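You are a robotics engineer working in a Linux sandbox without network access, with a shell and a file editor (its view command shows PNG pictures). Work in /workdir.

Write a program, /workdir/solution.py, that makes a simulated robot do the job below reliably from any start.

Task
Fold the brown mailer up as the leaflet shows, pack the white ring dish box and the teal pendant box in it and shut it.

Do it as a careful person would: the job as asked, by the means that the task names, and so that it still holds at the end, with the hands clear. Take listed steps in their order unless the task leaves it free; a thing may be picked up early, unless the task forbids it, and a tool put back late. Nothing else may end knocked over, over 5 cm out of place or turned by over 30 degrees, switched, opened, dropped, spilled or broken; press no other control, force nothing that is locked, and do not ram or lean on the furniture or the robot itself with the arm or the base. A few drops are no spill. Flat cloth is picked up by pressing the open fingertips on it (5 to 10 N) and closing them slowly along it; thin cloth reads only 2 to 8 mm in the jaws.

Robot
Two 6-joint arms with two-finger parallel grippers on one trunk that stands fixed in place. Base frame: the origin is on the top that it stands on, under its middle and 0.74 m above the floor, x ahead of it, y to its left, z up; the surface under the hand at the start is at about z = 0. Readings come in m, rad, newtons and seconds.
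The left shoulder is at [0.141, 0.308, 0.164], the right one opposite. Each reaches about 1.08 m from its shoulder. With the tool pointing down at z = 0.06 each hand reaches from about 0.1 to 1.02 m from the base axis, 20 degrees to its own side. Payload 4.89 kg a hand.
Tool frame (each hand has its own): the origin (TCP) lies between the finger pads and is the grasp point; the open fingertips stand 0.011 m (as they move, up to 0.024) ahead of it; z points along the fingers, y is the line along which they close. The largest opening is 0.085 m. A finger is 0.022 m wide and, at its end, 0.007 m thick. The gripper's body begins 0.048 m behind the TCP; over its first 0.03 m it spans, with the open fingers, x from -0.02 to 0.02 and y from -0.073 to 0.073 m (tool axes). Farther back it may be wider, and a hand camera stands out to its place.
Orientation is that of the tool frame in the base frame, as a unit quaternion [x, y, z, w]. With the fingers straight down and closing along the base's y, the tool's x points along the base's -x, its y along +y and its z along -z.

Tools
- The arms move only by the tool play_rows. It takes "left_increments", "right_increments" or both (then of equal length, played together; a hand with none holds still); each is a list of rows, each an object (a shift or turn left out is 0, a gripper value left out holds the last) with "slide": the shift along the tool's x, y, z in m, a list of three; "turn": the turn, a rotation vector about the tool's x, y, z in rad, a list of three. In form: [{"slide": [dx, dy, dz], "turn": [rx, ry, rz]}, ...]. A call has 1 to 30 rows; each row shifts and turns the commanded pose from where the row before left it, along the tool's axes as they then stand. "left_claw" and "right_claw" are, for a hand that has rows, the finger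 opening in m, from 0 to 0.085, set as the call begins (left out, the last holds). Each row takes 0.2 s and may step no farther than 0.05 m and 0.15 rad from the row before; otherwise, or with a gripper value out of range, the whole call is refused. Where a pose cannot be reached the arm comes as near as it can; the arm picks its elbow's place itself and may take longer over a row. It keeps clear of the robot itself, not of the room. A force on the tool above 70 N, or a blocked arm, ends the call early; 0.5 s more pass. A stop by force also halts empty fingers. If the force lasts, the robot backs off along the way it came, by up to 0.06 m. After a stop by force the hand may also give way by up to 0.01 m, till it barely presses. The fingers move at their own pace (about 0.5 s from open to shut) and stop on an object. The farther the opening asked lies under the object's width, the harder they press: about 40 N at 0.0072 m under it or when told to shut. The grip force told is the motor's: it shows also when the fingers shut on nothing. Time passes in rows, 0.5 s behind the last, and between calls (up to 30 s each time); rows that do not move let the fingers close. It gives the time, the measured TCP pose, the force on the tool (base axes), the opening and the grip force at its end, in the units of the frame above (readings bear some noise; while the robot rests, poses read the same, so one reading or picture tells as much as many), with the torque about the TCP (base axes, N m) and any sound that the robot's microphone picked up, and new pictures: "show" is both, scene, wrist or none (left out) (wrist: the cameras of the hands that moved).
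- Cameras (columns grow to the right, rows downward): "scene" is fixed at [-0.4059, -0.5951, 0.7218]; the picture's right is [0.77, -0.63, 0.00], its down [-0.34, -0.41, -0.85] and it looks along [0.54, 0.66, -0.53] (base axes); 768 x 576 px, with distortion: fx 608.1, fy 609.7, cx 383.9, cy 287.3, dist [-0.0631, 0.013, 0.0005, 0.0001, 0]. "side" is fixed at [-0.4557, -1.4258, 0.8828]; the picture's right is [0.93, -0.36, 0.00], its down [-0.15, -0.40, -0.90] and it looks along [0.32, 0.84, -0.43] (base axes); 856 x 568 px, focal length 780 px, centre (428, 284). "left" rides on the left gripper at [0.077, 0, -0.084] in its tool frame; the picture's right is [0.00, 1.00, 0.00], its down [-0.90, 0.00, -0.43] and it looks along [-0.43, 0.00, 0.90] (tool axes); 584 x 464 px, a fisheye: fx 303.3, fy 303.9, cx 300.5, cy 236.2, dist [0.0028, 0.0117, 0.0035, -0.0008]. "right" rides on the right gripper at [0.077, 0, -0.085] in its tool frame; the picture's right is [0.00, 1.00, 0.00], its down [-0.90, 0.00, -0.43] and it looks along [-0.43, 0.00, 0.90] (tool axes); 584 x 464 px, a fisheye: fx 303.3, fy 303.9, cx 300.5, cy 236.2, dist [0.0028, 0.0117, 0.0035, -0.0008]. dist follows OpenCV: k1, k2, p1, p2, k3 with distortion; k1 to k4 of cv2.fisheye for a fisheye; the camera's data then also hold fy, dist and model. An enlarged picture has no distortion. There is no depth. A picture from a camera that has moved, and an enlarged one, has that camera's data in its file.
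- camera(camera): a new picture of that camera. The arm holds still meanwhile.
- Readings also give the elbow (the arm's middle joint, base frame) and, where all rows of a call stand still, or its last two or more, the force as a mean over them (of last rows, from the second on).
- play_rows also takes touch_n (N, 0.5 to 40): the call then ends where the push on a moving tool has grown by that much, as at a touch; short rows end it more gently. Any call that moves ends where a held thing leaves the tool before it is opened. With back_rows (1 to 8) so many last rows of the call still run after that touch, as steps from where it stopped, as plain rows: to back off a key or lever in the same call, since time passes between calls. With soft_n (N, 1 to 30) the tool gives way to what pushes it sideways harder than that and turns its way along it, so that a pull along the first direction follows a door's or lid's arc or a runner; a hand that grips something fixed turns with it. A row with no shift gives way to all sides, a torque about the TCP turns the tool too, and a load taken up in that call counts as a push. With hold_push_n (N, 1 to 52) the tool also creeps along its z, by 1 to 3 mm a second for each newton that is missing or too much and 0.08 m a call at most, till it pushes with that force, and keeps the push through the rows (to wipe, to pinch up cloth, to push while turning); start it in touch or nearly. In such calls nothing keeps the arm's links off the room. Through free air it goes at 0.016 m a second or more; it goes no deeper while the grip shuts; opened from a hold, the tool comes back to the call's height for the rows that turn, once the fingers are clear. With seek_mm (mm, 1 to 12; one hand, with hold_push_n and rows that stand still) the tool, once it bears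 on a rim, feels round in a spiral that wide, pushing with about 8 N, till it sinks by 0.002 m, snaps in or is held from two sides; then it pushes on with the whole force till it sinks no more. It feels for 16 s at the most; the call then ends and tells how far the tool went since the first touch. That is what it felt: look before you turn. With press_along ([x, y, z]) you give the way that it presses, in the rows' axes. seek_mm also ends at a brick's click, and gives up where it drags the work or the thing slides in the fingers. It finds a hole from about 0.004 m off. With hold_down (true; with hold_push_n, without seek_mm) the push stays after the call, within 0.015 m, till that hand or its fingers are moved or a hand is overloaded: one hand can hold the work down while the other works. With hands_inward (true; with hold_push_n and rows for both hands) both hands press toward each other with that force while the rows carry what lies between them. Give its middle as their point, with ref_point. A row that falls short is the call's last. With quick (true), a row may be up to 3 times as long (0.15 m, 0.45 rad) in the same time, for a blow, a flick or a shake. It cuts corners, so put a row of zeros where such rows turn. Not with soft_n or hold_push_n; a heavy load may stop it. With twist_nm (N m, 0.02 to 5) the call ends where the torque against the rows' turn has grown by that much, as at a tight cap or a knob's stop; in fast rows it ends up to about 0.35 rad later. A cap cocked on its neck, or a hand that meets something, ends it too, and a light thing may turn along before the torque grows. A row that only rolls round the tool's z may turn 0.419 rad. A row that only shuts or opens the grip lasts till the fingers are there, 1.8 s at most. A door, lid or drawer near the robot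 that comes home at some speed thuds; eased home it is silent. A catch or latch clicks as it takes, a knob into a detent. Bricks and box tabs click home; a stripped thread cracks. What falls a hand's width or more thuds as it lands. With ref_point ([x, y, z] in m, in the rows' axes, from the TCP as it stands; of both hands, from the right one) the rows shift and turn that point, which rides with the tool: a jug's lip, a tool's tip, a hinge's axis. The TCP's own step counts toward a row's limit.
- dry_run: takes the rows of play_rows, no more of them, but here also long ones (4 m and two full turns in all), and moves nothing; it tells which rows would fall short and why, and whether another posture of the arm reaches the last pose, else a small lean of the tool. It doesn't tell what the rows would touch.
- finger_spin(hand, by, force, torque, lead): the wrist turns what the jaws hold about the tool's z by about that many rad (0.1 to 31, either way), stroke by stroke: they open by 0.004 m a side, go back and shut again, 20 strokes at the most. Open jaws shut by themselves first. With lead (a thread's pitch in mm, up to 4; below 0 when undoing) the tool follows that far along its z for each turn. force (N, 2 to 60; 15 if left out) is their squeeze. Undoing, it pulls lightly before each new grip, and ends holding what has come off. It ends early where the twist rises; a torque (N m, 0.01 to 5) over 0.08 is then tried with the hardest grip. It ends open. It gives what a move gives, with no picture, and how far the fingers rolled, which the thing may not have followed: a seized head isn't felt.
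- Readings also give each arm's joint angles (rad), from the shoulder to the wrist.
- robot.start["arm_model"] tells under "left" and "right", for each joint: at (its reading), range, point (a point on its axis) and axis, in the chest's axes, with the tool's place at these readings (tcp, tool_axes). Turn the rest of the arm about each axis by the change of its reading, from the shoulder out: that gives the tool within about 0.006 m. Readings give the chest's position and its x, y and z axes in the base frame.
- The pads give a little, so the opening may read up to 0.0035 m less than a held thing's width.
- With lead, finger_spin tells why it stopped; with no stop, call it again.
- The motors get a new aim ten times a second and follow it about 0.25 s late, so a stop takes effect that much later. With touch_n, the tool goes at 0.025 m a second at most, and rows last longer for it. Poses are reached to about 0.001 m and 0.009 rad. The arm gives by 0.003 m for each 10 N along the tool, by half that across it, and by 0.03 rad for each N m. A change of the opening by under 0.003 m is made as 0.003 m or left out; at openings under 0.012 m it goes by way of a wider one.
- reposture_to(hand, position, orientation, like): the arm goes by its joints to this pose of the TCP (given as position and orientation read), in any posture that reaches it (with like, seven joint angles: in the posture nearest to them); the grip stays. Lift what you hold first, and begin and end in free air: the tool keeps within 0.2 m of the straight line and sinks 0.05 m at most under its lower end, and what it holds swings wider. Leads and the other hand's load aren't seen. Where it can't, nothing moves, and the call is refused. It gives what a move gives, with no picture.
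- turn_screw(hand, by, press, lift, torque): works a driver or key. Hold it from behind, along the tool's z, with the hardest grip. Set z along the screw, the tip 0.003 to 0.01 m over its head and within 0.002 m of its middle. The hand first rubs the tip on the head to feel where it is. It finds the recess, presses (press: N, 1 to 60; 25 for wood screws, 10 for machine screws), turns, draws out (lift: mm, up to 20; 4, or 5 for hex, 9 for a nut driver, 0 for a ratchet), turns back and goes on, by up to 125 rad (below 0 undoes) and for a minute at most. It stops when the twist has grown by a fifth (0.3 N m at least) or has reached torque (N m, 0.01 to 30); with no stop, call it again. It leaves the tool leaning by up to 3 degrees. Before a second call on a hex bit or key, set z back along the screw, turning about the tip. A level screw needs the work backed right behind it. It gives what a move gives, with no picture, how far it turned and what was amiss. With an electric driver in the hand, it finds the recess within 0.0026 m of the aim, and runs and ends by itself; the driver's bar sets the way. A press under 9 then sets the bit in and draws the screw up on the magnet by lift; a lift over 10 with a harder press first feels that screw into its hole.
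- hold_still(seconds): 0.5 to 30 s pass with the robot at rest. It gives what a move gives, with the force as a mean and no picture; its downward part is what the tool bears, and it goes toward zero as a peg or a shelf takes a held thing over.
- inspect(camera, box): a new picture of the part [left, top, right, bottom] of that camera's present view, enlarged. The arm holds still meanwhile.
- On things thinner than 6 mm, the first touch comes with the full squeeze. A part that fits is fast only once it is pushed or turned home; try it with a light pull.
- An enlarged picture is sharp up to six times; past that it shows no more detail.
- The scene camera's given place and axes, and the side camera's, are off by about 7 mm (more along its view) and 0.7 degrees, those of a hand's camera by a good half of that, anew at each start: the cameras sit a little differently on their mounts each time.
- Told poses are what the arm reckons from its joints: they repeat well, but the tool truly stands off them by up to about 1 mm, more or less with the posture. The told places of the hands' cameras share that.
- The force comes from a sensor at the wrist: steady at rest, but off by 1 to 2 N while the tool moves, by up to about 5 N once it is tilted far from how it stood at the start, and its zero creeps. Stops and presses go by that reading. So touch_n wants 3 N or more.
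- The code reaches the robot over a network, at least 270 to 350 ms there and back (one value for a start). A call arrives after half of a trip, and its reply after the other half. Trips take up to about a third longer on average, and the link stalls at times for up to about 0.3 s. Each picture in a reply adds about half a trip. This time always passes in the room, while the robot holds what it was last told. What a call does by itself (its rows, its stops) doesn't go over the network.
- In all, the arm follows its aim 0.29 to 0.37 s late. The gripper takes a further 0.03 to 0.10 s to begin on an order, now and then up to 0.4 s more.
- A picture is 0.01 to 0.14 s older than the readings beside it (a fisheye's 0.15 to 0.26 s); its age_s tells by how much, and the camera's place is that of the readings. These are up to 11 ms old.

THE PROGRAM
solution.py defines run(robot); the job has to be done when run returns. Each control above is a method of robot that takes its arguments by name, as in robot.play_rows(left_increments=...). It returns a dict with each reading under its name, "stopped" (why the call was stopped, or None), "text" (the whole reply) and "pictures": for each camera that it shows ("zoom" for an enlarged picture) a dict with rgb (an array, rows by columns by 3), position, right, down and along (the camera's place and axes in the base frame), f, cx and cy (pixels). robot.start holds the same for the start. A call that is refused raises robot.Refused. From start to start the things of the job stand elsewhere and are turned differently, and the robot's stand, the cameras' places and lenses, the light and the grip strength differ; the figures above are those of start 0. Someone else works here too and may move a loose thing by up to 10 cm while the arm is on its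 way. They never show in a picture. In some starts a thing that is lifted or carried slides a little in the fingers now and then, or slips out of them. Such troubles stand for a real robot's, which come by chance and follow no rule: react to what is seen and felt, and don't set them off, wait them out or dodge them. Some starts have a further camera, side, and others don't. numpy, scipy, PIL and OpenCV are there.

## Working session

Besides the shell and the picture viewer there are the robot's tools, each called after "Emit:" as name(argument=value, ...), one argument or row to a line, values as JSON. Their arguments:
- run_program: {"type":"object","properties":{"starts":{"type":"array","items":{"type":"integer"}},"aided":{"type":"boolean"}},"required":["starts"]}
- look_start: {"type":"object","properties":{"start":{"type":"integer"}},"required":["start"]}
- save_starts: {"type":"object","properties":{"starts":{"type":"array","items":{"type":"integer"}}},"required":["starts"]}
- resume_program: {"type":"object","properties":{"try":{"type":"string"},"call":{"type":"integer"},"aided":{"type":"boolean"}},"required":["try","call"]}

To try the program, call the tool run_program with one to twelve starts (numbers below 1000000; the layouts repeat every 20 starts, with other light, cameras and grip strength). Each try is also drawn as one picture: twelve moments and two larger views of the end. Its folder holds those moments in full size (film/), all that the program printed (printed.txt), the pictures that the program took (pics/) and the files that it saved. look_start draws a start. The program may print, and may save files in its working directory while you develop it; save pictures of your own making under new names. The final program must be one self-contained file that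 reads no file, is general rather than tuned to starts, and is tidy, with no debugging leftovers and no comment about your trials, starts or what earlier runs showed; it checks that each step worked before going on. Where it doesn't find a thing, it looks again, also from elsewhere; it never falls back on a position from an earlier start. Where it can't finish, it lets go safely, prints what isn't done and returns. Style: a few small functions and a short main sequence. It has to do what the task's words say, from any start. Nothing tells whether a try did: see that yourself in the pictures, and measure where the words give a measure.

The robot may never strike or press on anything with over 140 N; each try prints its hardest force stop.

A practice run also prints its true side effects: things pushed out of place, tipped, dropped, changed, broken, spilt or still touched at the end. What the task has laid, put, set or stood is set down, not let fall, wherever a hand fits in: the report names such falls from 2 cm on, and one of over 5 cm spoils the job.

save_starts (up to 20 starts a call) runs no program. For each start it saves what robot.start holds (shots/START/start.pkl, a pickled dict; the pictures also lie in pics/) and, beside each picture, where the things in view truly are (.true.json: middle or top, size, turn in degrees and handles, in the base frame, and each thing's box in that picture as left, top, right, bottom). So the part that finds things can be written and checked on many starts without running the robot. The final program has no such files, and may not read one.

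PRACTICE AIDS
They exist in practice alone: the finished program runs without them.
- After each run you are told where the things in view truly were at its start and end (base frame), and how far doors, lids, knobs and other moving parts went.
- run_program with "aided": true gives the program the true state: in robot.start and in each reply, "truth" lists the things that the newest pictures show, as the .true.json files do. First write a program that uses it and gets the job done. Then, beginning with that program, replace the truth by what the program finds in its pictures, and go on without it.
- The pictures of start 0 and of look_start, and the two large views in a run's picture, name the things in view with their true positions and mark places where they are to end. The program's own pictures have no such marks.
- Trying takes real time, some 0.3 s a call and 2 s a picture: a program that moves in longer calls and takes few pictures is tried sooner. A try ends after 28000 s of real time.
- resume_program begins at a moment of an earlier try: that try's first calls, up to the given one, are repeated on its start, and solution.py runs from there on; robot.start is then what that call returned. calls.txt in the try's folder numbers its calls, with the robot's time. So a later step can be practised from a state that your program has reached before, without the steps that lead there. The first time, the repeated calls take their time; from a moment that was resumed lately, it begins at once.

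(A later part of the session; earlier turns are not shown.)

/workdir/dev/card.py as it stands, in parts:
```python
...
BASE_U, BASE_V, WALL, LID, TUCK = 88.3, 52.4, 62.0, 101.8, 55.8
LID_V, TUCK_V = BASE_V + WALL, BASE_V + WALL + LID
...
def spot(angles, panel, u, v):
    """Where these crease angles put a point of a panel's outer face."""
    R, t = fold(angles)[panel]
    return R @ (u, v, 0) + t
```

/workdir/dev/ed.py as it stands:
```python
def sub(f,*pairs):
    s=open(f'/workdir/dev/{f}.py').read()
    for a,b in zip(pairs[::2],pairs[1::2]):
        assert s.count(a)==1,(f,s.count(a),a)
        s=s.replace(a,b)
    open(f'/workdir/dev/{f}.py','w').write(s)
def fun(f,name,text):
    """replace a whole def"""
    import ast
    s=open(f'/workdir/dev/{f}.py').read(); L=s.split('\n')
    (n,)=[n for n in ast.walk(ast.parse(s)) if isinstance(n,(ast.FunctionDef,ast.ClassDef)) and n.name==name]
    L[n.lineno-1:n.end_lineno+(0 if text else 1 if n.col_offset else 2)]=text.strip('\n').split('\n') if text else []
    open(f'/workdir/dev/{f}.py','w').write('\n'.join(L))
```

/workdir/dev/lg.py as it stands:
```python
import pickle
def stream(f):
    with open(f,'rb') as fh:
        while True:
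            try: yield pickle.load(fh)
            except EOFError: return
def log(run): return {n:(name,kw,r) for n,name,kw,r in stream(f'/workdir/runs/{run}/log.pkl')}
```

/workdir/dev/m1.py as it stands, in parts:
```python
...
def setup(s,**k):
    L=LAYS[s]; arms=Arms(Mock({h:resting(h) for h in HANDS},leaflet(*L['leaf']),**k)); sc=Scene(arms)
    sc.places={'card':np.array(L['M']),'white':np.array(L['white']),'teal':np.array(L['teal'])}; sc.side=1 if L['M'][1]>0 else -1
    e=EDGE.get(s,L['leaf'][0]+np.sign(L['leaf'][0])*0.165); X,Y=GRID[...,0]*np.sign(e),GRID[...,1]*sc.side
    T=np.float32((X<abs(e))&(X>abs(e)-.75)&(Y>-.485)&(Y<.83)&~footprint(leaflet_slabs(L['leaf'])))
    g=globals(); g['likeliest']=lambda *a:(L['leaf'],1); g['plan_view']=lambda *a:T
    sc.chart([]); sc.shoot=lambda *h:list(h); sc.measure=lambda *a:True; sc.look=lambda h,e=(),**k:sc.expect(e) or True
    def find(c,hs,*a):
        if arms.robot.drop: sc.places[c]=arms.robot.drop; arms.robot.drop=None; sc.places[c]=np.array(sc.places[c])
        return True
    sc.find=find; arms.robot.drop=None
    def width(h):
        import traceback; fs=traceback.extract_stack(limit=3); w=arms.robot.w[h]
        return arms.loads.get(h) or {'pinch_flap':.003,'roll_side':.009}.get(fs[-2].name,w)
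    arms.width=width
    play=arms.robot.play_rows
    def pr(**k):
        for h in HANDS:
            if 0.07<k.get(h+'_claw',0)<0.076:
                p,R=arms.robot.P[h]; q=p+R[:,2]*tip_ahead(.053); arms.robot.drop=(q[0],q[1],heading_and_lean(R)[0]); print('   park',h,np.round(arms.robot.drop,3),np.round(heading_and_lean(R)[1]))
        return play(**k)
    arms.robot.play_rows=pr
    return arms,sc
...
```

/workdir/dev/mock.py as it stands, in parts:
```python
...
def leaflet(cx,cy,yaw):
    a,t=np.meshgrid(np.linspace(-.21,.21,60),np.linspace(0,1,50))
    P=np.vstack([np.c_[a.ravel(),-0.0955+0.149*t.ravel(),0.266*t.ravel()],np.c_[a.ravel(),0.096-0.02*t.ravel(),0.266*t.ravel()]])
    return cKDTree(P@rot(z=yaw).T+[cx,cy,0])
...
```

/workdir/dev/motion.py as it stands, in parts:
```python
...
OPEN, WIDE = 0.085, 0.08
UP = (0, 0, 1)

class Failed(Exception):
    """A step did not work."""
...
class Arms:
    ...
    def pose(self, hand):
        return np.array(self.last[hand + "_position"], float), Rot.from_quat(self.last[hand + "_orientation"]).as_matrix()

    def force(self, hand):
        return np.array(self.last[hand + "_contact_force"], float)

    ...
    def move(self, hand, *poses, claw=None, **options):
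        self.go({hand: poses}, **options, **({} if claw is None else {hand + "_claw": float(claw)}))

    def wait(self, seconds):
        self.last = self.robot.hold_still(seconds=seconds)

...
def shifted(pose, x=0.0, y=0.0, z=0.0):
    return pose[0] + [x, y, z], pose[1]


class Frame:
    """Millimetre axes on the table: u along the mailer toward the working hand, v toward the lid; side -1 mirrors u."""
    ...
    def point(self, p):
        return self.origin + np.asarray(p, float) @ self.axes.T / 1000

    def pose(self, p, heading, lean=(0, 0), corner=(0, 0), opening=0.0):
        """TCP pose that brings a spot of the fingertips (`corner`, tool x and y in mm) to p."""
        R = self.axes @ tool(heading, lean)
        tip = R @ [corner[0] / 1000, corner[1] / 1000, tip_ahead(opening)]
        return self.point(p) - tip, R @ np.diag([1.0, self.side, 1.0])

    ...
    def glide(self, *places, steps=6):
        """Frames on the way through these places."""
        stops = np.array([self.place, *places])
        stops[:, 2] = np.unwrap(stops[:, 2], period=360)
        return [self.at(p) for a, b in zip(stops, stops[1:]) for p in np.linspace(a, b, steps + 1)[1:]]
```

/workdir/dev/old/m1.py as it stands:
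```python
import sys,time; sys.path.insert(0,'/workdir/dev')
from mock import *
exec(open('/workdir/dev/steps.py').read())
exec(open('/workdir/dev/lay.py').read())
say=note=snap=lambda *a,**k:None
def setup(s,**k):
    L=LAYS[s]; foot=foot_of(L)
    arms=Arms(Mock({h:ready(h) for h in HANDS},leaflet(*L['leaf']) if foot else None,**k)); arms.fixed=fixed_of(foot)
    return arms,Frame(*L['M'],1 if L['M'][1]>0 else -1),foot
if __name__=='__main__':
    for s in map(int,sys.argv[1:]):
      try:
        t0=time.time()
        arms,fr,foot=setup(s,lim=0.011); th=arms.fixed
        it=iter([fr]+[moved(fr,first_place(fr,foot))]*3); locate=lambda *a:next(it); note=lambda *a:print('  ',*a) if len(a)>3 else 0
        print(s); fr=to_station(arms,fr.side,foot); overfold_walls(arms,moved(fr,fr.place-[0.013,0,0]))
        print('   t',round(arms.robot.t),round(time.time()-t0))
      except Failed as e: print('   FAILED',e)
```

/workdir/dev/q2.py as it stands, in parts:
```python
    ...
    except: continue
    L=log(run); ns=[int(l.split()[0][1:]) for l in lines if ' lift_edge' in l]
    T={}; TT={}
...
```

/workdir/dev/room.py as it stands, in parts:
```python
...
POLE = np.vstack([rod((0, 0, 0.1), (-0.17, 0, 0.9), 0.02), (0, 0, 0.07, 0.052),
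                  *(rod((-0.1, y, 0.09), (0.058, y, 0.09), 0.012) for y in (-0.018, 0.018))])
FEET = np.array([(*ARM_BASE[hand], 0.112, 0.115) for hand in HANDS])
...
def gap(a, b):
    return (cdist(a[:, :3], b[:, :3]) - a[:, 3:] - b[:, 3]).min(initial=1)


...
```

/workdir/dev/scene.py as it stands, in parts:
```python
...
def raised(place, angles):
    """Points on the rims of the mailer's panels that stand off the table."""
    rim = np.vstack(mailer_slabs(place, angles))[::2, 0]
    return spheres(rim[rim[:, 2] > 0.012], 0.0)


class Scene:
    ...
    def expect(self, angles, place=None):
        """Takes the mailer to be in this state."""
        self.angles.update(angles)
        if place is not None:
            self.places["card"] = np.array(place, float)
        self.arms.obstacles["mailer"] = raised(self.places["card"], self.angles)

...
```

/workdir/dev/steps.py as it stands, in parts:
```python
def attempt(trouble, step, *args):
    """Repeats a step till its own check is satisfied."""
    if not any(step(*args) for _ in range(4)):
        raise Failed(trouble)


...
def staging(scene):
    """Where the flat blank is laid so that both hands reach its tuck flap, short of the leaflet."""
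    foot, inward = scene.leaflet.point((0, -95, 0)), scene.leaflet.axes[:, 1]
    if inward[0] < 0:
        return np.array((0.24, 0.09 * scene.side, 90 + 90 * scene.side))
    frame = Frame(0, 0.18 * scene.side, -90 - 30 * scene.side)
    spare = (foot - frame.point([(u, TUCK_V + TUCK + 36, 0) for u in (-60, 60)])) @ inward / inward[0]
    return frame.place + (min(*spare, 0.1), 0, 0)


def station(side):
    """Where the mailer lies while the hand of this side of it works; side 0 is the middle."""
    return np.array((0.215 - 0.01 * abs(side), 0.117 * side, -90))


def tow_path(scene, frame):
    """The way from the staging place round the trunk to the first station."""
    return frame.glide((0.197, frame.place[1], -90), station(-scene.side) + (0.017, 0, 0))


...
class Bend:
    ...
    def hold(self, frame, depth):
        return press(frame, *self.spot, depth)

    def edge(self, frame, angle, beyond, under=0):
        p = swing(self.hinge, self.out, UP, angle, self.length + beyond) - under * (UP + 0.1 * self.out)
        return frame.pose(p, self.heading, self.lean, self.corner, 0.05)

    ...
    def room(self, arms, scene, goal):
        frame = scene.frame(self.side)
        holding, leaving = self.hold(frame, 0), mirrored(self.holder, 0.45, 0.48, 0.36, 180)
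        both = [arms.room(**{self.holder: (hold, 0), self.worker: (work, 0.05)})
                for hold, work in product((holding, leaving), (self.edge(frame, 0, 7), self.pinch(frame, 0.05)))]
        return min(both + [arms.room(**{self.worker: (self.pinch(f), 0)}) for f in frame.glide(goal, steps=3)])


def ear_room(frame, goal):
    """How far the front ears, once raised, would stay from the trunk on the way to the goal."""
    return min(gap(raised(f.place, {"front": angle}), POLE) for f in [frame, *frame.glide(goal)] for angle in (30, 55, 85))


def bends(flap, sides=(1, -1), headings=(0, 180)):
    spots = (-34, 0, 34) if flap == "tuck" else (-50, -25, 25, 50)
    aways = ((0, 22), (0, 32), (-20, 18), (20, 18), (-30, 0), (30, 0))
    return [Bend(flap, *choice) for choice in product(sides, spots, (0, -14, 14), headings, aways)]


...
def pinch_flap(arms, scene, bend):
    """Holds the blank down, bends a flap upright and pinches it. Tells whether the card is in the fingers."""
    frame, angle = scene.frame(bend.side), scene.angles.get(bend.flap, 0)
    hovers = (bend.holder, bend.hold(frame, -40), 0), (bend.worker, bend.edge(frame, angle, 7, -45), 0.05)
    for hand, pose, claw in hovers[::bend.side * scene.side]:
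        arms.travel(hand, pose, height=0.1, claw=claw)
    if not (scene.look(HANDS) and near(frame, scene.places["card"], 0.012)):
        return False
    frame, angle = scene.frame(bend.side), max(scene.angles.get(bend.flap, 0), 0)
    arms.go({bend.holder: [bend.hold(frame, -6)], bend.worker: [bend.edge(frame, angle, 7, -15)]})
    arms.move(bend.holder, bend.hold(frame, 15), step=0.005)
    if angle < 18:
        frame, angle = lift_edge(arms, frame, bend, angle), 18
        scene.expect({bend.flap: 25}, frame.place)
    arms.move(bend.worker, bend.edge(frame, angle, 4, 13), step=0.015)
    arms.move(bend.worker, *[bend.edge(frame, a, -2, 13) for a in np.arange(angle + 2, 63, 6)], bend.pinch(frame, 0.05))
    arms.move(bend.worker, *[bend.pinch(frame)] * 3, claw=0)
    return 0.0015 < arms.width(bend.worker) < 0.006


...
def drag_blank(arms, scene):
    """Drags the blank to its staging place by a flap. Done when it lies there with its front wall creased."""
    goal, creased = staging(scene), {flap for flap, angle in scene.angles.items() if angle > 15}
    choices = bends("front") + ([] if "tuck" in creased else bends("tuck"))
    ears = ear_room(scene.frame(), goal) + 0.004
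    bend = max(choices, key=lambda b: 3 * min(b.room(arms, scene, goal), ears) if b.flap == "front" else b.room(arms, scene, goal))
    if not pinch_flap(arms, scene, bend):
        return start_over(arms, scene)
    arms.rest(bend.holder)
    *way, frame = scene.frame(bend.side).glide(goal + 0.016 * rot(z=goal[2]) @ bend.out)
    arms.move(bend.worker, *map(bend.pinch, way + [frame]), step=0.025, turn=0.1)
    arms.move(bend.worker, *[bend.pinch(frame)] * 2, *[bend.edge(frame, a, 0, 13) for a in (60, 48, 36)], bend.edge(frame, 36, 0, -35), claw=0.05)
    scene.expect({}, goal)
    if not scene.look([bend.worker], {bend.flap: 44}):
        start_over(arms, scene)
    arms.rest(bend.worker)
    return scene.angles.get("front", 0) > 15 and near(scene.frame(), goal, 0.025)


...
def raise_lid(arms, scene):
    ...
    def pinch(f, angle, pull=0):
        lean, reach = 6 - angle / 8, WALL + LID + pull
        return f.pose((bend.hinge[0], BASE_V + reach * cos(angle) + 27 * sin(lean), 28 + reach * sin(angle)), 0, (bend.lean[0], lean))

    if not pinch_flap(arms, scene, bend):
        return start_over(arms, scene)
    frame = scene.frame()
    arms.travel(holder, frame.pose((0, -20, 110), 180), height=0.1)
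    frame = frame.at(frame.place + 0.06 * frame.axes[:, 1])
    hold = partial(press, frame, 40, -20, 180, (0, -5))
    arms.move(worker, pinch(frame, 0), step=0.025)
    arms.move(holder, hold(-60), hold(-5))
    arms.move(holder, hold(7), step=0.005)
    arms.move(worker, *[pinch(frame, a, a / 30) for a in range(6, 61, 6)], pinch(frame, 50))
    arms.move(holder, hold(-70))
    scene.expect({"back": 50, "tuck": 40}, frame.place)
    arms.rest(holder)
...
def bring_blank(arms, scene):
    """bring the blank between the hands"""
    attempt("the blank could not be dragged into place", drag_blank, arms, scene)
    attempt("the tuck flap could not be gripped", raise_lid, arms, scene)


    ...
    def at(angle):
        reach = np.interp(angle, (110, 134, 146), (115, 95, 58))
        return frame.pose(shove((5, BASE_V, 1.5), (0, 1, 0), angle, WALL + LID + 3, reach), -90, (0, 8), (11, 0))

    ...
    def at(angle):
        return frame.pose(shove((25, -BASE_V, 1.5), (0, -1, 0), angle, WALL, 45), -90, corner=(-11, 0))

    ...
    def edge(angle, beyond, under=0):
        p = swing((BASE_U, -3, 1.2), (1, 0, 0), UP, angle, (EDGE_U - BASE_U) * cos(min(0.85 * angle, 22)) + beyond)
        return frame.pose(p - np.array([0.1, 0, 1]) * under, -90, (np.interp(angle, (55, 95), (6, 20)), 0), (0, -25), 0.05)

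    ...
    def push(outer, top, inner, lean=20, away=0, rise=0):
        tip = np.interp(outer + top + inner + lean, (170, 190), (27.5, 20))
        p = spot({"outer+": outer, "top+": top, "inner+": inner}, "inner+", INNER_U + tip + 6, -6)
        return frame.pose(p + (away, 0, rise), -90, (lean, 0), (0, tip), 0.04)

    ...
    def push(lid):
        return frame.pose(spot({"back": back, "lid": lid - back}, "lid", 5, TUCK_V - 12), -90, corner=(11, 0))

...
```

```bash
cd /workdir/dev && cat > q3.py <<'E'
from m1 import *
def er(f): return min(gap(raised(f.place, {"front": angle}), np.vstack([POLE,FEET])) for angle in (20,35, 55, 85))
def stg(scene,y,t):
    foot, inward = scene.leaflet.point((0, -95, 0)), scene.leaflet.axes[:, 1]
    frame = Frame(0, y * scene.side, -90 - t * scene.side)
    spare = (foot - frame.point([(u, TUCK_V + TUCK + 36, 0) for u in (-60, 60)])) @ inward / inward[0]
    return frame.place + (min(*spare, 0.1), 0, 0)
for s in map(int,sys.argv[1:]):
    arms,sc=setup(s); out=[]
    for y,t in ((.18,30),(.16,30),(.15,30),(.16,40),(.14,40),(.165,15)):
        p=stg(sc,y,t); sc.places['card']=p; fr=sc.frame()
        f0=max(b.room(arms,sc,p) for b in bends('front') if b.lean[0]==0)
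        f=max(b.room(arms,sc,p) for b in bends('front') if b.lean[0]!=0)
        k0=max(b.room(arms,sc,p) for b in bends('tuck',[sc.side],[0]) if b.lean[0]==0)
        k=max(b.room(arms,sc,p) for b in bends('tuck',[sc.side],[0]) if b.lean[0]!=0)
        out.append('x%.0f e%.0f f%.0f/%.0f t%.0f/%.0f'%tuple(1000*np.array([p[0],er(fr),f0,f,k0,k])))
    print(s,' | '.join(out),flush=True)
E
(OMP_NUM_THREADS=1 python3 q3.py 0 1 2 3 5 > /tmp/a.txt &  OMP_NUM_THREADS=1 python3 q3.py 12 14 15 18 19 > /tmp/b.txt; wait); cat /tmp/a.txt /tmp/b.txt
```

```text
0 x-11 e17 f19/35 t18/19 | x-11 e32 f25/39 t18/19 | x-11 e40 f16/32 t15/15 | x11 e20 f1/23 t19/19 | x11 e37 f6/26 t13/17 | x-27 e46 f26/47 t14/14
1 x75 e0 f-6/38 t30/31 | x73 e16 f11/40 t30/31 | x72 e25 f20/40 t31/31 | x91 e24 f-18/31 t33/38 | x89 e37 f-0/33 t33/33 | x64 e11 f36/34 t23/23
2 x100 e5 f-16/43 t33/40 | x100 e20 f1/36 t33/40 | x100 e18 f10/45 t33/40 | x100 e26 f-21/34 t33/40 | x100 e33 f-4/28 t33/40 | x79 e6 f36/33 t33/40
3 x91 e3 f-13/40 t33/40 | x90 e18 f5/41 t33/40 | x89 e22 f13/40 t33/40 | x100 e26 f-21/34 t33/40 | x100 e33 f-4/28 t33/40 | x78 e6 f37/33 t33/40
5 x93 e3 f-13/40 t33/40 | x89 e18 f5/41 t33/36 | x88 e22 f14/40 t33/40 | x100 e26 f-21/34 t33/40 | x100 e33 f-4/28 t33/40 | x87 e5 f33/35 t17/18
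12 x49 e1 f7/33 t33/36 | x50 e17 f21/32 t24/24 | x51 e25 f12/32 t20/21 | x76 e21 f-12/23 t25/25 | x77 e37 f4/31 t29/29 | x28 e28 f32/50 t26/26
14 x69 e-0 f-3/35 t33/40 | x74 e16 f11/40 t33/40 | x77 e25 f18/40 t33/40 | x100 e26 f-21/34 t33/40 | x100 e33 f-4/28 t33/40 | x35 e26 f33/48 t33/33
15 x51 e-1 f6/33 t33/34 | x49 e15 f21/31 t24/24 | x49 e23 f11/31 t20/21 | x68 e20 f-8/26 t33/40 | x67 e35 f4/25 t33/39 | x39 e22 f31/46 t24/25
18 x100 e5 f-16/43 t33/40 | x100 e20 f1/36 t33/40 | x100 e18 f10/45 t33/40 | x100 e26 f-21/34 t33/40 | x100 e33 f-4/28 t33/40 | x100 e6 f29/38 t33/40
19 x100 e5 f-16/43 t33/40 | x100 e20 f1/36 t33/40 | x100 e18 f10/45 t33/40 | x100 e26 f-21/34 t33/40 | x100 e33 f-4/28 t33/40 | x100 e6 f29/38 t33/40
```

```bash
cd /workdir/dev && cat > q1.py <<'E'
from ed import *
sub('motion','''    def wait(self, seconds):''','''    def push(self, hand, direction, force):
        """Moves the hand on along a direction, or back, till it pushes with this force."""
        for _ in range(4):
            lack = force + self.force(hand) @ direction
            if abs(lack) > 0.1 * force:
                self.move(hand, shifted(self.aim[hand], *np.multiply(direction, np.clip(lack / 2600, -0.005, 0.005))), step=0.005)

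    def wait(self, seconds):''','UP = (0, 0, 1)','UP, DOWN = (0, 0, 1), (0, 0, -1)')
sub('steps','frame = Frame(0, 0.18 * scene.side, -90 - 30 * scene.side)','frame = Frame(0, 0.15 * scene.side, -90 - 30 * scene.side)',
'min(*spare, 0.1)','min(*spare, 0.08)',
'''    return frame.glide((0.197, frame.place[1], -90), station(-scene.side) + (0.017, 0, 0))''',
'''    x, y, yaw = frame.place
    return frame.glide((max(x, 0.15), y, yaw), (0.197, y, -90), station(-scene.side) + (0.017, 0, 0))''',
'''    frame = frame.at(frame.place + 0.06 * frame.axes[:, 1])''','''    frame = frame.at(frame.place + (np.clip(0.15 - frame.place[0], 0, 0.06), 0, 0))''',
'range(4)):\n        raise Failed(trouble)','range(5)):\n        raise Failed(trouble)')
fun('steps','ear_room','''
def ear_room(frames, angles):
    """How far the front ears would stay from the robot at these places of the blank and angles of its front wall."""
    return min(gap(raised(f.place, {"front": angle}), np.vstack([POLE, FEET])) for f, angle in product(frames, angles))
''')
fun('steps','lift_edge','''
def lift_edge(arms, scene, bend, angle):
    """Presses a finger against the edge of a flap and takes it up by friction. Tells whether the edge came along."""
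    frame, hand = scene.frame(bend.side), bend.worker
    out = frame.axes @ bend.out
    arms.move(hand, bend.edge(frame, angle, 7, 1.5), bend.edge(frame, angle, -7, 1.2), step=0.005)
    arms.push(hand, -out, 22)
    felt, strain = arms.pose(hand)[0] - bend.edge(frame, angle, 0)[0], arms.aim[hand][0] - arms.pose(hand)[0]
    frame = frame.at(frame.place + felt @ out * out)
    arms.move(hand, *[bend.edge(frame, a, 1000 * strain @ out) for a in np.arange(angle + 4, 53, 4)])
    lifted = arms.force(hand) @ out > 5
    arms.move(hand, bend.edge(frame, 50, 6), bend.edge(frame, 28, 8), step=0.015)
    scene.expect({bend.flap: 20 if lifted else angle}, frame.place)
    return lifted
''')
sub('steps','''    arms.move(bend.holder, bend.hold(frame, 15), step=0.005)
    if angle < 18:
        frame, angle = lift_edge(arms, frame, bend, angle), 18
        scene.expect({bend.flap: 25}, frame.place)
''','''    arms.move(bend.holder, bend.hold(frame, 13), step=0.005)
    arms.push(bend.holder, DOWN, 45)
    if angle < 18:
        if not lift_edge(arms, scene, bend, angle):
            return False
        frame, angle = scene.frame(bend.side), 18
''','''    ears = ear_room(scene.frame(), goal) + 0.004
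    bend = max(choices, key=lambda b: 3 * min(b.room(arms, scene, goal), ears) if b.flap == "front" else b.room(arms, scene, goal))
''','''    ears = min(ear_room([scene.frame()], (20, 35, 55, 85)), ear_room(scene.frame().glide(goal), [85]) + 0.012)
    bend = max(choices, key=lambda b: min(b.room(arms, scene, goal), ears if b.flap == "front" else 0.014, 0.02) - abs(b.lean[0]) / 2500)
''')
E
python3 q1.py; cat > q3.py <<'E'
from m1 import *
import m1
for s in map(int,sys.argv[1:]):
    arms,sc=setup(s,lim=.006); print(s)
    def pf(arms,scene,b,pf0=pinch_flap):
        print('  ',b.flap,b.worker,'u',b.hinge[0],'lean',b.lean,b.heading,b.spot[3],'room %.0f'%(1000*b.room(arms,scene,staging(scene))),'ears %.0f %.0f'%(1000*ear_room([scene.frame()], (20, 35, 55, 85)),1000*ear_room(scene.frame().glide(staging(scene)), [85])))
        return pf0(arms,scene,b)
    m1.pinch_flap=pf
    def tp(scene,frame,tp0=tow_path):
        w=tp0(scene,frame); print('   tow',[round(1000*gap(raised(f.place,{'front':44,'back':45}),np.vstack([POLE,FEET]))) for f in [frame]+w][::2]); return w
    m1.tow_path=tp
    try: bring_blank(arms,sc)
    except Failed as e: print('FAILED',e)
E
(OMP_NUM_THREADS=1 python3 q3.py 0 1 2 3 4 5 6 7 8 9 > /tmp/a.txt 2>&1 &  OMP_NUM_THREADS=1 python3 q3.py 10 11 12 13 14 15 16 17 18 19 > /tmp/b.txt 2>&1; wait); cat /tmp/a.txt /tmp/b.txt
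```

```text
Still running in the background as job /tmp/bash_jobs.1000/6982352fcca5 (pid 8054).
```

```bash
cat /tmp/a.txt /tmp/b.txt; uptime
```

```text
10
   front right u 25.0 lean (0, -6) 180 (20, 18) room 30 ears 162 110
   front right u 25.0 lean (0, -6) 180 (20, 18) room 20 ears 142 102
   front right u 25.0 lean (0, -6) 0 (30, 0) room 13 ears 125 94
   front left u -50.0 lean (0, -6) 180 (-30, 0) room 13 ears 111 86
   front left u -50.0 lean (0, -6) 180 (-30, 0) room 1 ears 102 75
FAILED the blank could not be dragged into place
11
   front left u -50.0 lean (0, -6) 0 (0, 22) room 29 ears 16 10
   front left u -50.0 lean (0, -6) 0 (0, 22) room 30 ears 10 6
   front left u -50.0 lean (0, -6) 0 (0, 22) room 27 ears -2 -1
   front left u -50.0 lean (0, -6) 0 (0, 22) room 19 ears -7 -4
   front left u -50.0 lean (0, -6) 0 (0, 22) room 12 ears -6 -3
FAILED the blank could not be dragged into place
12
   front left u -50.0 lean (0, -6) 0 (-20, 18) room 16 ears 22 -2
   front left u -50.0 lean (0, -6) 0 (-20, 18) room 24 ears 44 5
   front left u -50.0 lean (0, -6) 0 (0, 32) room 22 ears 33 10
   front left u -50.0 lean (0, -6) 0 (0, 22) room 20 ears 11 4
   front left u -50.0 lean (0, -6) 0 (0, 22) room 12 ears -8 -9
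  t=396 lift_edge:188>push:125 | l elbow 4 @1/1
  t=397 lift_edge:188>push:125 | l elbow 2 @1/1
  t=398 lift_edge:188>push:125 | l elbow 0 @1/1
  t=401 pinch_flap:211>lift_edge:191 | l elbow 4 @1/13
FAILED the blank could not be dragged into place
13
   front right u 50.0 lean (0, -6) 180 (20, 18) room 18 ears 14 14
   front right u 25.0 lean (0, -6) 180 (30, 0) room 6 ears -1 6
  t=111 lift_edge:188>push:125 | r elbow 6 @1/1
  t=113 lift_edge:188>push:125 | r elbow 4 @1/1
  t=114 lift_edge:188>push:125 | r elbow 2 @1/1
   front right u 25.0 lean (0, -6) 180 (20, 18) room -7 ears -11 2
  t=196 pinch_flap:209>push:125 | l pole 5 w2/pole@1/1
  t=198 pinch_flap:211>lift_edge:187 | r elbow 0 @7/7  l pole 5 w2/pole@1/7
  t=199 lift_edge:188>push:125 | r elbow -1 @1/1  l pole 5 w2/pole@1/1
  t=200 lift_edge:188>push:125 | r elbow -3 @1/1  l pole 5 w2/pole@1/1
  t=201 lift_edge:188>push:125 | r elbow -4 @1/1  l pole 5 w2/pole@1/1
  t=203 lift_edge:188>push:125 | r elbow -5 @1/1  r self 5 w2/upper@1/1  l pole 5 w2/pole@1/1
  t=206 pinch_flap:211>lift_edge:191 | r elbow -1 @1/13  l pole 5 w2/pole@1/13
  t=208 pinch_flap:211>lift_edge:193 | l pole 5 w2/pole@1/3
  t=210 start_over:222>let_go:586 | l pole 5 w2/pole@1/5
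   front right u 25.0 lean (0, -6) 180 (20, 18) room -7 ears -15 2
  t=276 pinch_flap:203>travel:141 | l pole 5 w2/pole@4/4
  t=277 pf:7>pinch_flap:207 | l pole -1 w2/pole@1/1
  t=279 pf:7>pinch_flap:208 | l pole -5 w2/pole@4/4
  t=280 pinch_flap:209>push:125 | l pole -6 w2/pole@1/1
  t=281 pinch_flap:209>push:125 | l pole -7 w2/pole@1/1
  t=282 pinch_flap:209>push:125 | l pole -8 w2/pole@1/1
  t=283 pinch_flap:209>push:125 | l pole -9 w2/pole@1/1
  t=286 pinch_flap:211>lift_edge:187 | l pole -9 w2/pole@1/7  r elbow -6 @7/7  r self 4 w2/upper@7/7
  t=287 lift_edge:188>push:125 | l pole -9 w2/pole@1/1  r elbow -7 @1/1  r self 3 w2/upper@1/1
  t=288 lift_edge:188>push:125 | l pole -9 w2/pole@1/1  r elbow -8 @1/1  r self 2 w2/upper@1/1
  t=289 lift_edge:188>push:125 | r elbow -9 @1/1  l pole -9 w2/pole@1/1  r self 1 w2/upper@1/1
  t=290 lift_edge:188>push:125 | r elbow -10 @1/1  l pole -9 w2/pole@1/1  r self 1 w2/upper@1/1
  t=294 pinch_flap:211>lift_edge:191 | l pole -9 w2/pole@1/13  r elbow -5 @1/13  r self 5 w2/upper@1/13
  t=295 pinch_flap:211>lift_edge:193 | l pole -9 w2/pole@1/3
  t=297 start_over:222>let_go:586 | l pole -9 w2/pole@1/5
   front right u 25.0 lean (0, -6) 180 (30, 0) room -11 ears -11 6
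  t=367 pf:7>pinch_flap:207 | r elbow 4 @1/1
  t=368 pf:7>pinch_flap:208 | r elbow 4 @1/4
  t=370 pinch_flap:209>push:125 | r elbow 4 @1/1  l pole 4 camera/foot@1/1
  t=371 pinch_flap:209>push:125 | l pole 2 camera/foot@1/1  r elbow 4 @1/1
  t=372 pinch_flap:209>push:125 | l pole -0 camera/foot@1/1  r elbow 4 @1/1
  t=373 pinch_flap:209>push:125 | l pole -2 camera/foot@1/1  r elbow 4 @1/1
  t=375 pinch_flap:211>lift_edge:187 | r elbow -11 @7/7  l pole -2 camera/foot@1/7  r self -0 w2/upper@7/7
  t=377 lift_edge:188>push:125 | r elbow -11 @1/1  l pole -2 camera/foot@1/1  r self -1 w2/upper@1/1
  t=378 lift_edge:188>push:125 | r elbow -12 @1/1  l pole -2 camera/foot@1/1  r self -1 w2/upper@1/1
  t=379 lift_edge:188>push:125 | r elbow -12 @1/1  l pole -2 camera/foot@1/1  r self -1 w2/upper@1/1
  t=380 lift_edge:188>push:125 | r elbow -12 @1/1  l pole -2 camera/foot@1/1  r self -2 w2/upper@1/1
  t=384 pinch_flap:211>lift_edge:191 | r elbow -8 @1/13  l pole -2 camera/foot@1/13  r self 3 w2/upper@1/13
  t=385 pinch_flap:211>lift_edge:193 | l pole -2 camera/foot@1/3
  t=387 start_over:222>let_go:586 | l pole -2 camera/foot@1/5
FAILED the blank could not be dragged into place
14
   tuck right u 34.0 lean (0, 6) 0 (0, -22) room 12 ears 6 9
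  t=19 pinch_flap:209>push:125 | l elbow 5 @1/1
  t=21 pinch_flap:211>lift_edge:187 | l elbow 5 @1/7
  t=22 lift_edge:188>push:125 | l elbow 5 @1/1
  t=24 lift_edge:188>push:125 | l elbow 5 @1/1
  t=25 lift_edge:188>push:125 | l elbow 5 @1/1
  t=26 lift_edge:188>push:125 | l elbow 5 @1/1
  t=29 pinch_flap:211>lift_edge:191 | l elbow 5 @1/13
  t=31 pinch_flap:211>lift_edge:193 | l elbow 5 @1/3
  t=33 start_over:222>let_go:586 | l elbow 5 @1/5
   front left u -50.0 lean (0, -6) 0 (0, 22) room 29 ears 22 21
   tuck right u 34.0 lean (0, 6) 0 (0, -22) room 12 ears 6 9
  t=203 pinch_flap:209>push:125 | l elbow 5 @1/1
  t=205 pinch_flap:211>lift_edge:187 | l elbow 5 @1/7
  t=206 lift_edge:188>push:125 | l elbow 5 @1/1
  t=207 lift_edge:188>push:125 | l elbow 5 @1/1
  t=208 lift_edge:188>push:125 | l elbow 5 @1/1
  t=209 lift_edge:188>push:125 | l elbow 5 @1/1
  t=213 pinch_flap:211>lift_edge:191 | l elbow 5 @1/13
  t=215 pinch_flap:211>lift_edge:193 | l elbow 5 @1/3
  t=217 start_over:222>let_go:586 | l elbow 5 @1/5
   front left u -50.0 lean (0, -6) 0 (0, 22) room 29 ears 22 21
   tuck right u 34.0 lean (0, 6) 0 (0, -22) room 12 ears 6 9
  t=386 pinch_flap:209>push:125 | l elbow 5 @1/1
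  t=388 pinch_flap:211>lift_edge:187 | l elbow 5 @1/7
  t=389 lift_edge:188>push:125 | l elbow 5 @1/1
  t=391 lift_edge:188>push:125 | l elbow 5 @1/1
  t=392 lift_edge:188>push:125 | l elbow 5 @1/1
  t=393 lift_edge:188>push:125 | l elbow 5 @1/1
  t=396 pinch_flap:211>lift_edge:191 | l elbow 5 @1/13
  t=398 pinch_flap:211>lift_edge:193 | l elbow 5 @1/3
  t=400 start_over:222>let_go:586 | l elbow 5 @1/5
FAILED the blank could not be dragged into place
15
   front right u -25.0 lean (0, -6) 0 (0, 32) room 16 ears 45 3
   front right u -50.0 lean (0, -6) 0 (0, 32) room 24 ears 32 7
   front right u -50.0 lean (0, -6) 0 (0, 22) room 30 ears 13 5
   front right u -50.0 lean (0, -6) 0 (0, 22) room 28 ears -2 -5
   front right u -50.0 lean (0, -6) 0 (0, 22) room 17 ears -12 -14
FAILED the blank could not be dragged into place
16
   tuck right u -34.0 lean (0, 6) 0 (20, -18) room 12 ears 11 7
   front left u -50.0 lean (0, -6) 0 (0, 22) room 29 ears 24 6
   tuck right u -34.0 lean (0, 6) 0 (20, -18) room 12 ears 11 7
   front left u -50.0 lean (0, -6) 0 (0, 22) room 29 ears 24 6
   tuck right u -34.0 lean (0, 6) 0 (20, -18) room 12 ears 11 7
FAILED the blank could not be dragged into place
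17
   front right u 25.0 lean (0, -6) 180 (0, 22) room 21 ears 146 90
   front right u 25.0 lean (0, -6) 180 (20, 18) room 29 ears 123 83
   front left u -50.0 lean (0, -6) 180 (0, 22) room 22 ears 101 73
   front left u -50.0 lean (0, -6) 180 (0, 22) room 23 ears 79 62
   front left u -50.0 lean (-14, -6) 180 (0, 22) room 33 ears 60 52
FAILED the blank could not be dragged into place
18
   tuck left u -34.0 lean (0, 6) 0 (-20, -18) room 28 ears -4 -6
   tuck left u -34.0 lean (0, 6) 0 (-20, -18) room 20 ears -11 -10
   tuck left u -34.0 lean (0, 6) 0 (-30, 0) room 13 ears -6 -3
  t=205 pinch_flap:211>lift_edge:191 | arms 6 follower/body@13/13
  t=210 start_over:222>let_go:586 | arms 3 coupler/body@4/5
   tuck left u -34.0 lean (0, 6) 0 (-30, 0) room 13 ears 11 11
  t=293 pinch_flap:211>lift_edge:191 | arms 6 follower/body@13/13
  t=298 start_over:222>let_go:586 | arms 3 coupler/body@4/5
   tuck left u -34.0 lean (0, 6) 0 (-30, 0) room 11 ears 23 20
  t=381 pinch_flap:211>lift_edge:191 | arms 6 follower/body@13/13
  t=386 start_over:222>let_go:586 | arms 3 coupler/body@4/5
FAILED the blank could not be dragged into place
19
   tuck right u -34.0 lean (0, 6) 0 (20, -18) room 33 ears -3 6
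   tuck right u -34.0 lean (0, 6) 0 (20, -18) room 26 ears -10 -3
   tuck right u -34.0 lean (0, 6) 0 (20, -18) room 16 ears -14 -9
   tuck right u 0.0 lean (0, 6) 0 (20, -18) room 33 ears -11 -9
   tuck right u 0.0 lean (0, 6) 0 (20, -18) room 16 ears -1 -5
FAILED the blank could not be dragged into place
 04:57:29 up  5:16,  0 users,  load average: 1.58, 1.73, 1.22
```

```bash
kill -- -$(cat /tmp/bash_jobs.1000/6982352fcca5/pid); cd /workdir/dev && cat > q1.py <<'E'
from ed import *
sub('m1','''    arms.width=width
''','''    arms.width=width; arms.push=lambda *a:None
    def force(h):
        f=sys._getframe(1); return f.f_locals['out']*10 if f.f_code.co_name=='lift_edge' else np.zeros(3)
    arms.force=force
''')
sub('q3','pf0=pinch_flap','pf0=PF','tp0=tow_path','tp0=TP','import m1\n','import m1\nPF,TP=pinch_flap,tow_path\n')
E
python3 q1.py; (OMP_NUM_THREADS=1 python3 -u q3.py 0 1 2 3 4 5 6 7 8 9 > /tmp/a.txt 2>&1 &  OMP_NUM_THREADS=1 python3 -u q3.py 10 11 12 13 14 15 16 17 18 19 > /tmp/b.txt 2>&1; wait); cat /tmp/a.txt /tmp/b.txt | head -120
```

```text
0
   front left u -50.0 lean (0, -6) 0 (0, 32) room 34 ears 32 37
   tuck right u -34.0 lean (0, 6) 0 (20, -18) room 15 ears 40 40
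   tow [11, 22, 29, 38, 28, 40, 52, 56, 62, 71]
  t=107 <genexpr>:5>raise_lid:273 | r leaf 0 follower@16/24
1
   tuck right u 34.0 lean (0, 6) 0 (0, -22) room 27 ears 18 29
   front left u -50.0 lean (0, -6) 0 (20, 18) room 20 ears 25 29
   tuck right u 0.0 lean (0, 6) 0 (20, -18) room 31 ears 25 29
   tow [35, 35, 35, 35, 26, 38, 55, 56, 62, 71]
2
   front left u -50.0 lean (0, -6) 0 (0, 22) room 24 ears 21 7
   tuck right u 0.0 lean (-14, 6) 0 (20, -18) room 40 ears 25 25
   tow [35, 37, 38, 38, 28, 40, 52, 56, 62, 71]
3
   front left u -50.0 lean (0, -6) 0 (0, 22) room 21 ears 20 6
   tuck right u 0.0 lean (-14, 6) 0 (20, -18) room 40 ears 25 25
   tow [35, 37, 38, 38, 28, 40, 52, 56, 62, 71]
4
   tuck right u 0.0 lean (0, 6) 0 (20, -18) room 21 ears 9 8
   front left u -50.0 lean (0, -6) 0 (20, 18) room 17 ears 25 25
   tuck right u 0.0 lean (-14, 6) 0 (20, -18) room 40 ears 25 25
   tow [35, 35, 35, 35, 26, 38, 55, 56, 62, 71]
5
   tuck right u 34.0 lean (0, 6) 0 (0, -22) room 6 ears -4 8
   front left u -50.0 lean (0, -6) 0 (20, 18) room 17 ears 25 25
   tuck right u 0.0 lean (-14, 6) 0 (20, -18) room 40 ears 25 25
   tow [35, 35, 35, 35, 26, 38, 55, 56, 62, 71]
6
   front left u -50.0 lean (0, -6) 0 (0, 22) room 25 ears 19 19
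   tuck right u 0.0 lean (0, 6) 0 (20, -18) room 33 ears 25 29
   tow [33, 36, 38, 38, 28, 40, 52, 56, 62, 71]
7
   front left u -25.0 lean (0, -6) 180 (0, 22) room 20 ears 92 73
   tuck left u -34.0 lean (0, 6) 0 (0, -32) room 51 ears 132 132
   tow [45, 45, 45, 45, 78, 34, 50, 56, 62, 71]
8
   front right u -25.0 lean (0, -6) 180 (20, 18) room 33 ears 165 100
   tuck left u -34.0 lean (0, 6) 0 (0, -32) room 51 ears 132 132
   tow [45, 45, 45, 45, 78, 34, 50, 56, 62, 71]
9
   tuck right u -34.0 lean (0, 6) 0 (20, -18) room 33 ears 9 11
   front left u -50.0 lean (0, -6) 0 (20, 18) room 17 ears 25 25
   tuck right u 0.0 lean (-14, 6) 0 (20, -18) room 40 ears 25 25
   tow [35, 35, 35, 35, 26, 38, 55, 56, 62, 71]
10
   front right u 25.0 lean (0, -6) 180 (20, 18) room 30 ears 162 110
   tuck left u -34.0 lean (0, 6) 0 (0, -32) room 51 ears 132 132
   tow [45, 45, 45, 45, 78, 34, 50, 56, 62, 71]
11
   front left u -50.0 lean (0, -6) 0 (0, 22) room 29 ears 16 10
   tuck right u 0.0 lean (-14, 6) 0 (20, -18) room 40 ears 25 25
   tow [35, 37, 38, 38, 28, 40, 52, 56, 62, 71]
12
   front left u -50.0 lean (0, -6) 0 (-20, 18) room 16 ears 22 -2
   tuck right u -34.0 lean (0, 6) 0 (20, -18) room 20 ears 25 30
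   tow [26, 30, 36, 38, 28, 40, 52, 56, 62, 71]
13
   front right u 50.0 lean (0, -6) 180 (20, 18) room 18 ears 14 14
   tuck left u -34.0 lean (0, 6) 0 (0, -32) room 51 ears 132 132
   tow [45, 45, 45, 45, 78, 34, 50, 56, 62, 71]
14
   tuck right u 34.0 lean (0, 6) 0 (0, -22) room 12 ears 6 9
   front left u -50.0 lean (0, -6) 0 (20, 18) room 18 ears 25 27
   tuck right u 0.0 lean (-14, 6) 0 (20, -18) room 40 ears 25 27
   tow [35, 35, 35, 35, 26, 38, 55, 56, 62, 71]
15
   front right u -25.0 lean (0, -6) 0 (0, 32) room 16 ears 45 3
   tuck left u -34.0 lean (0, 6) 0 (20, -18) room 20 ears 23 28
   tow [25, 30, 35, 39, 31, 40, 49, 56, 62, 71]
16
   tuck right u -34.0 lean (0, 6) 0 (20, -18) room 12 ears 11 7
  t=36 rest:148>travel:141 | l reach -3 @6/29  l self 0 camera/base@6/29  l elbow 5 @3/29
   front left u -50.0 lean (0, -6) 0 (20, 18) room 17 ears 25 25
   tuck right u 0.0 lean (-14, 6) 0 (20, -18) room 40 ears 25 25
   tow [35, 35, 35, 35, 26, 38, 55, 56, 62, 71]
17
   front right u 25.0 lean (0, -6) 180 (0, 22) room 21 ears 146 90
   tuck left u -34.0 lean (0, 6) 0 (0, -32) room 51 ears 132 132
   tow [45, 45, 45, 45, 78, 34, 50, 56, 62, 71]
18
   tuck left u -34.0 lean (0, 6) 0 (-20, -18) room 28 ears -4 -6
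   front left u -50.0 lean (0, -6) 0 (20, 18) room 17 ears 25 25
   tuck right u 0.0 lean (-14, 6) 0 (20, -18) room 40 ears 25 25
   tow [35, 35, 35, 35, 26, 38, 55, 56, 62, 71]
19
   tuck right u -34.0 lean (0, 6) 0 (20, -18) room 33 ears -3 6
   front left u -50.0 lean (0, -6) 0 (20, 18) room 17 ears 25 25
   tuck right u 0.0 lean (-14, 6) 0 (20, -18) room 40 ears 25 25
   tow [35, 35, 35, 35, 26, 38, 55, 56, 62, 71]
```

```bash
cd /workdir/dev && cat > q3.py <<'E'
from lg import *
import glob,os
for d in sorted(glob.glob('/workdir/runs/04[24]*')):
    run=os.path.basename(d)
    for n,(name,kw,r) in log(run).items():
        t=r.get('stopped') or ''.join(f"{k}: {v}" for k, v in r.items() if "out of reach" in k)
        if t and 'left the tool' not in t: print(run,n,len(kw.get('left_increments',kw.get('right_increments',[]))),t[:420])
E
python3 q3.py
```

```text
042_start10 68 4 left hand out of reach, approached as far as the arm can: row 4 (row 4: the arm would meet the other arm; short by 0.006 m and 0.0 rad)
042_start10 69 3 left hand out of reach, approached as far as the arm can: row 3 (row 3: the arm would meet the other arm; short by 0.032 m and 0.0 rad)
042_start7 162 6 stopped in row 6 (left hand): the force on the tool passed its limit at 70 N (the readings are from after the stop); the commanded pose is now the measured one
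044_start20 51 27 stopped in row 19 (left hand): the force on the tool passed its limit at 90 N (the readings are from after the stop); the commanded pose is now the measured one
044_start27 176 8 left hand out of reach, approached as far as the arm can: row 8 (row 8: the arm would meet the robot's body; short by 0.008 m and 0.0 rad)
044_start34 27 7 left hand out of reach, approached as far as the arm can: row 6 (row 6: the arm would meet the other arm; short by 0.006 m and 0.0 rad)
044_start34 28 6 left hand out of reach, approached as far as the arm can: row 3 (row 3: the arm would meet the other arm; short by 0.04 m and 0.0 rad)
044_start38 83 9 stopped in row 9 (right hand): the force on the tool passed its limit at 70 N (the readings are from after the stop); the commanded pose is now the measured one
```

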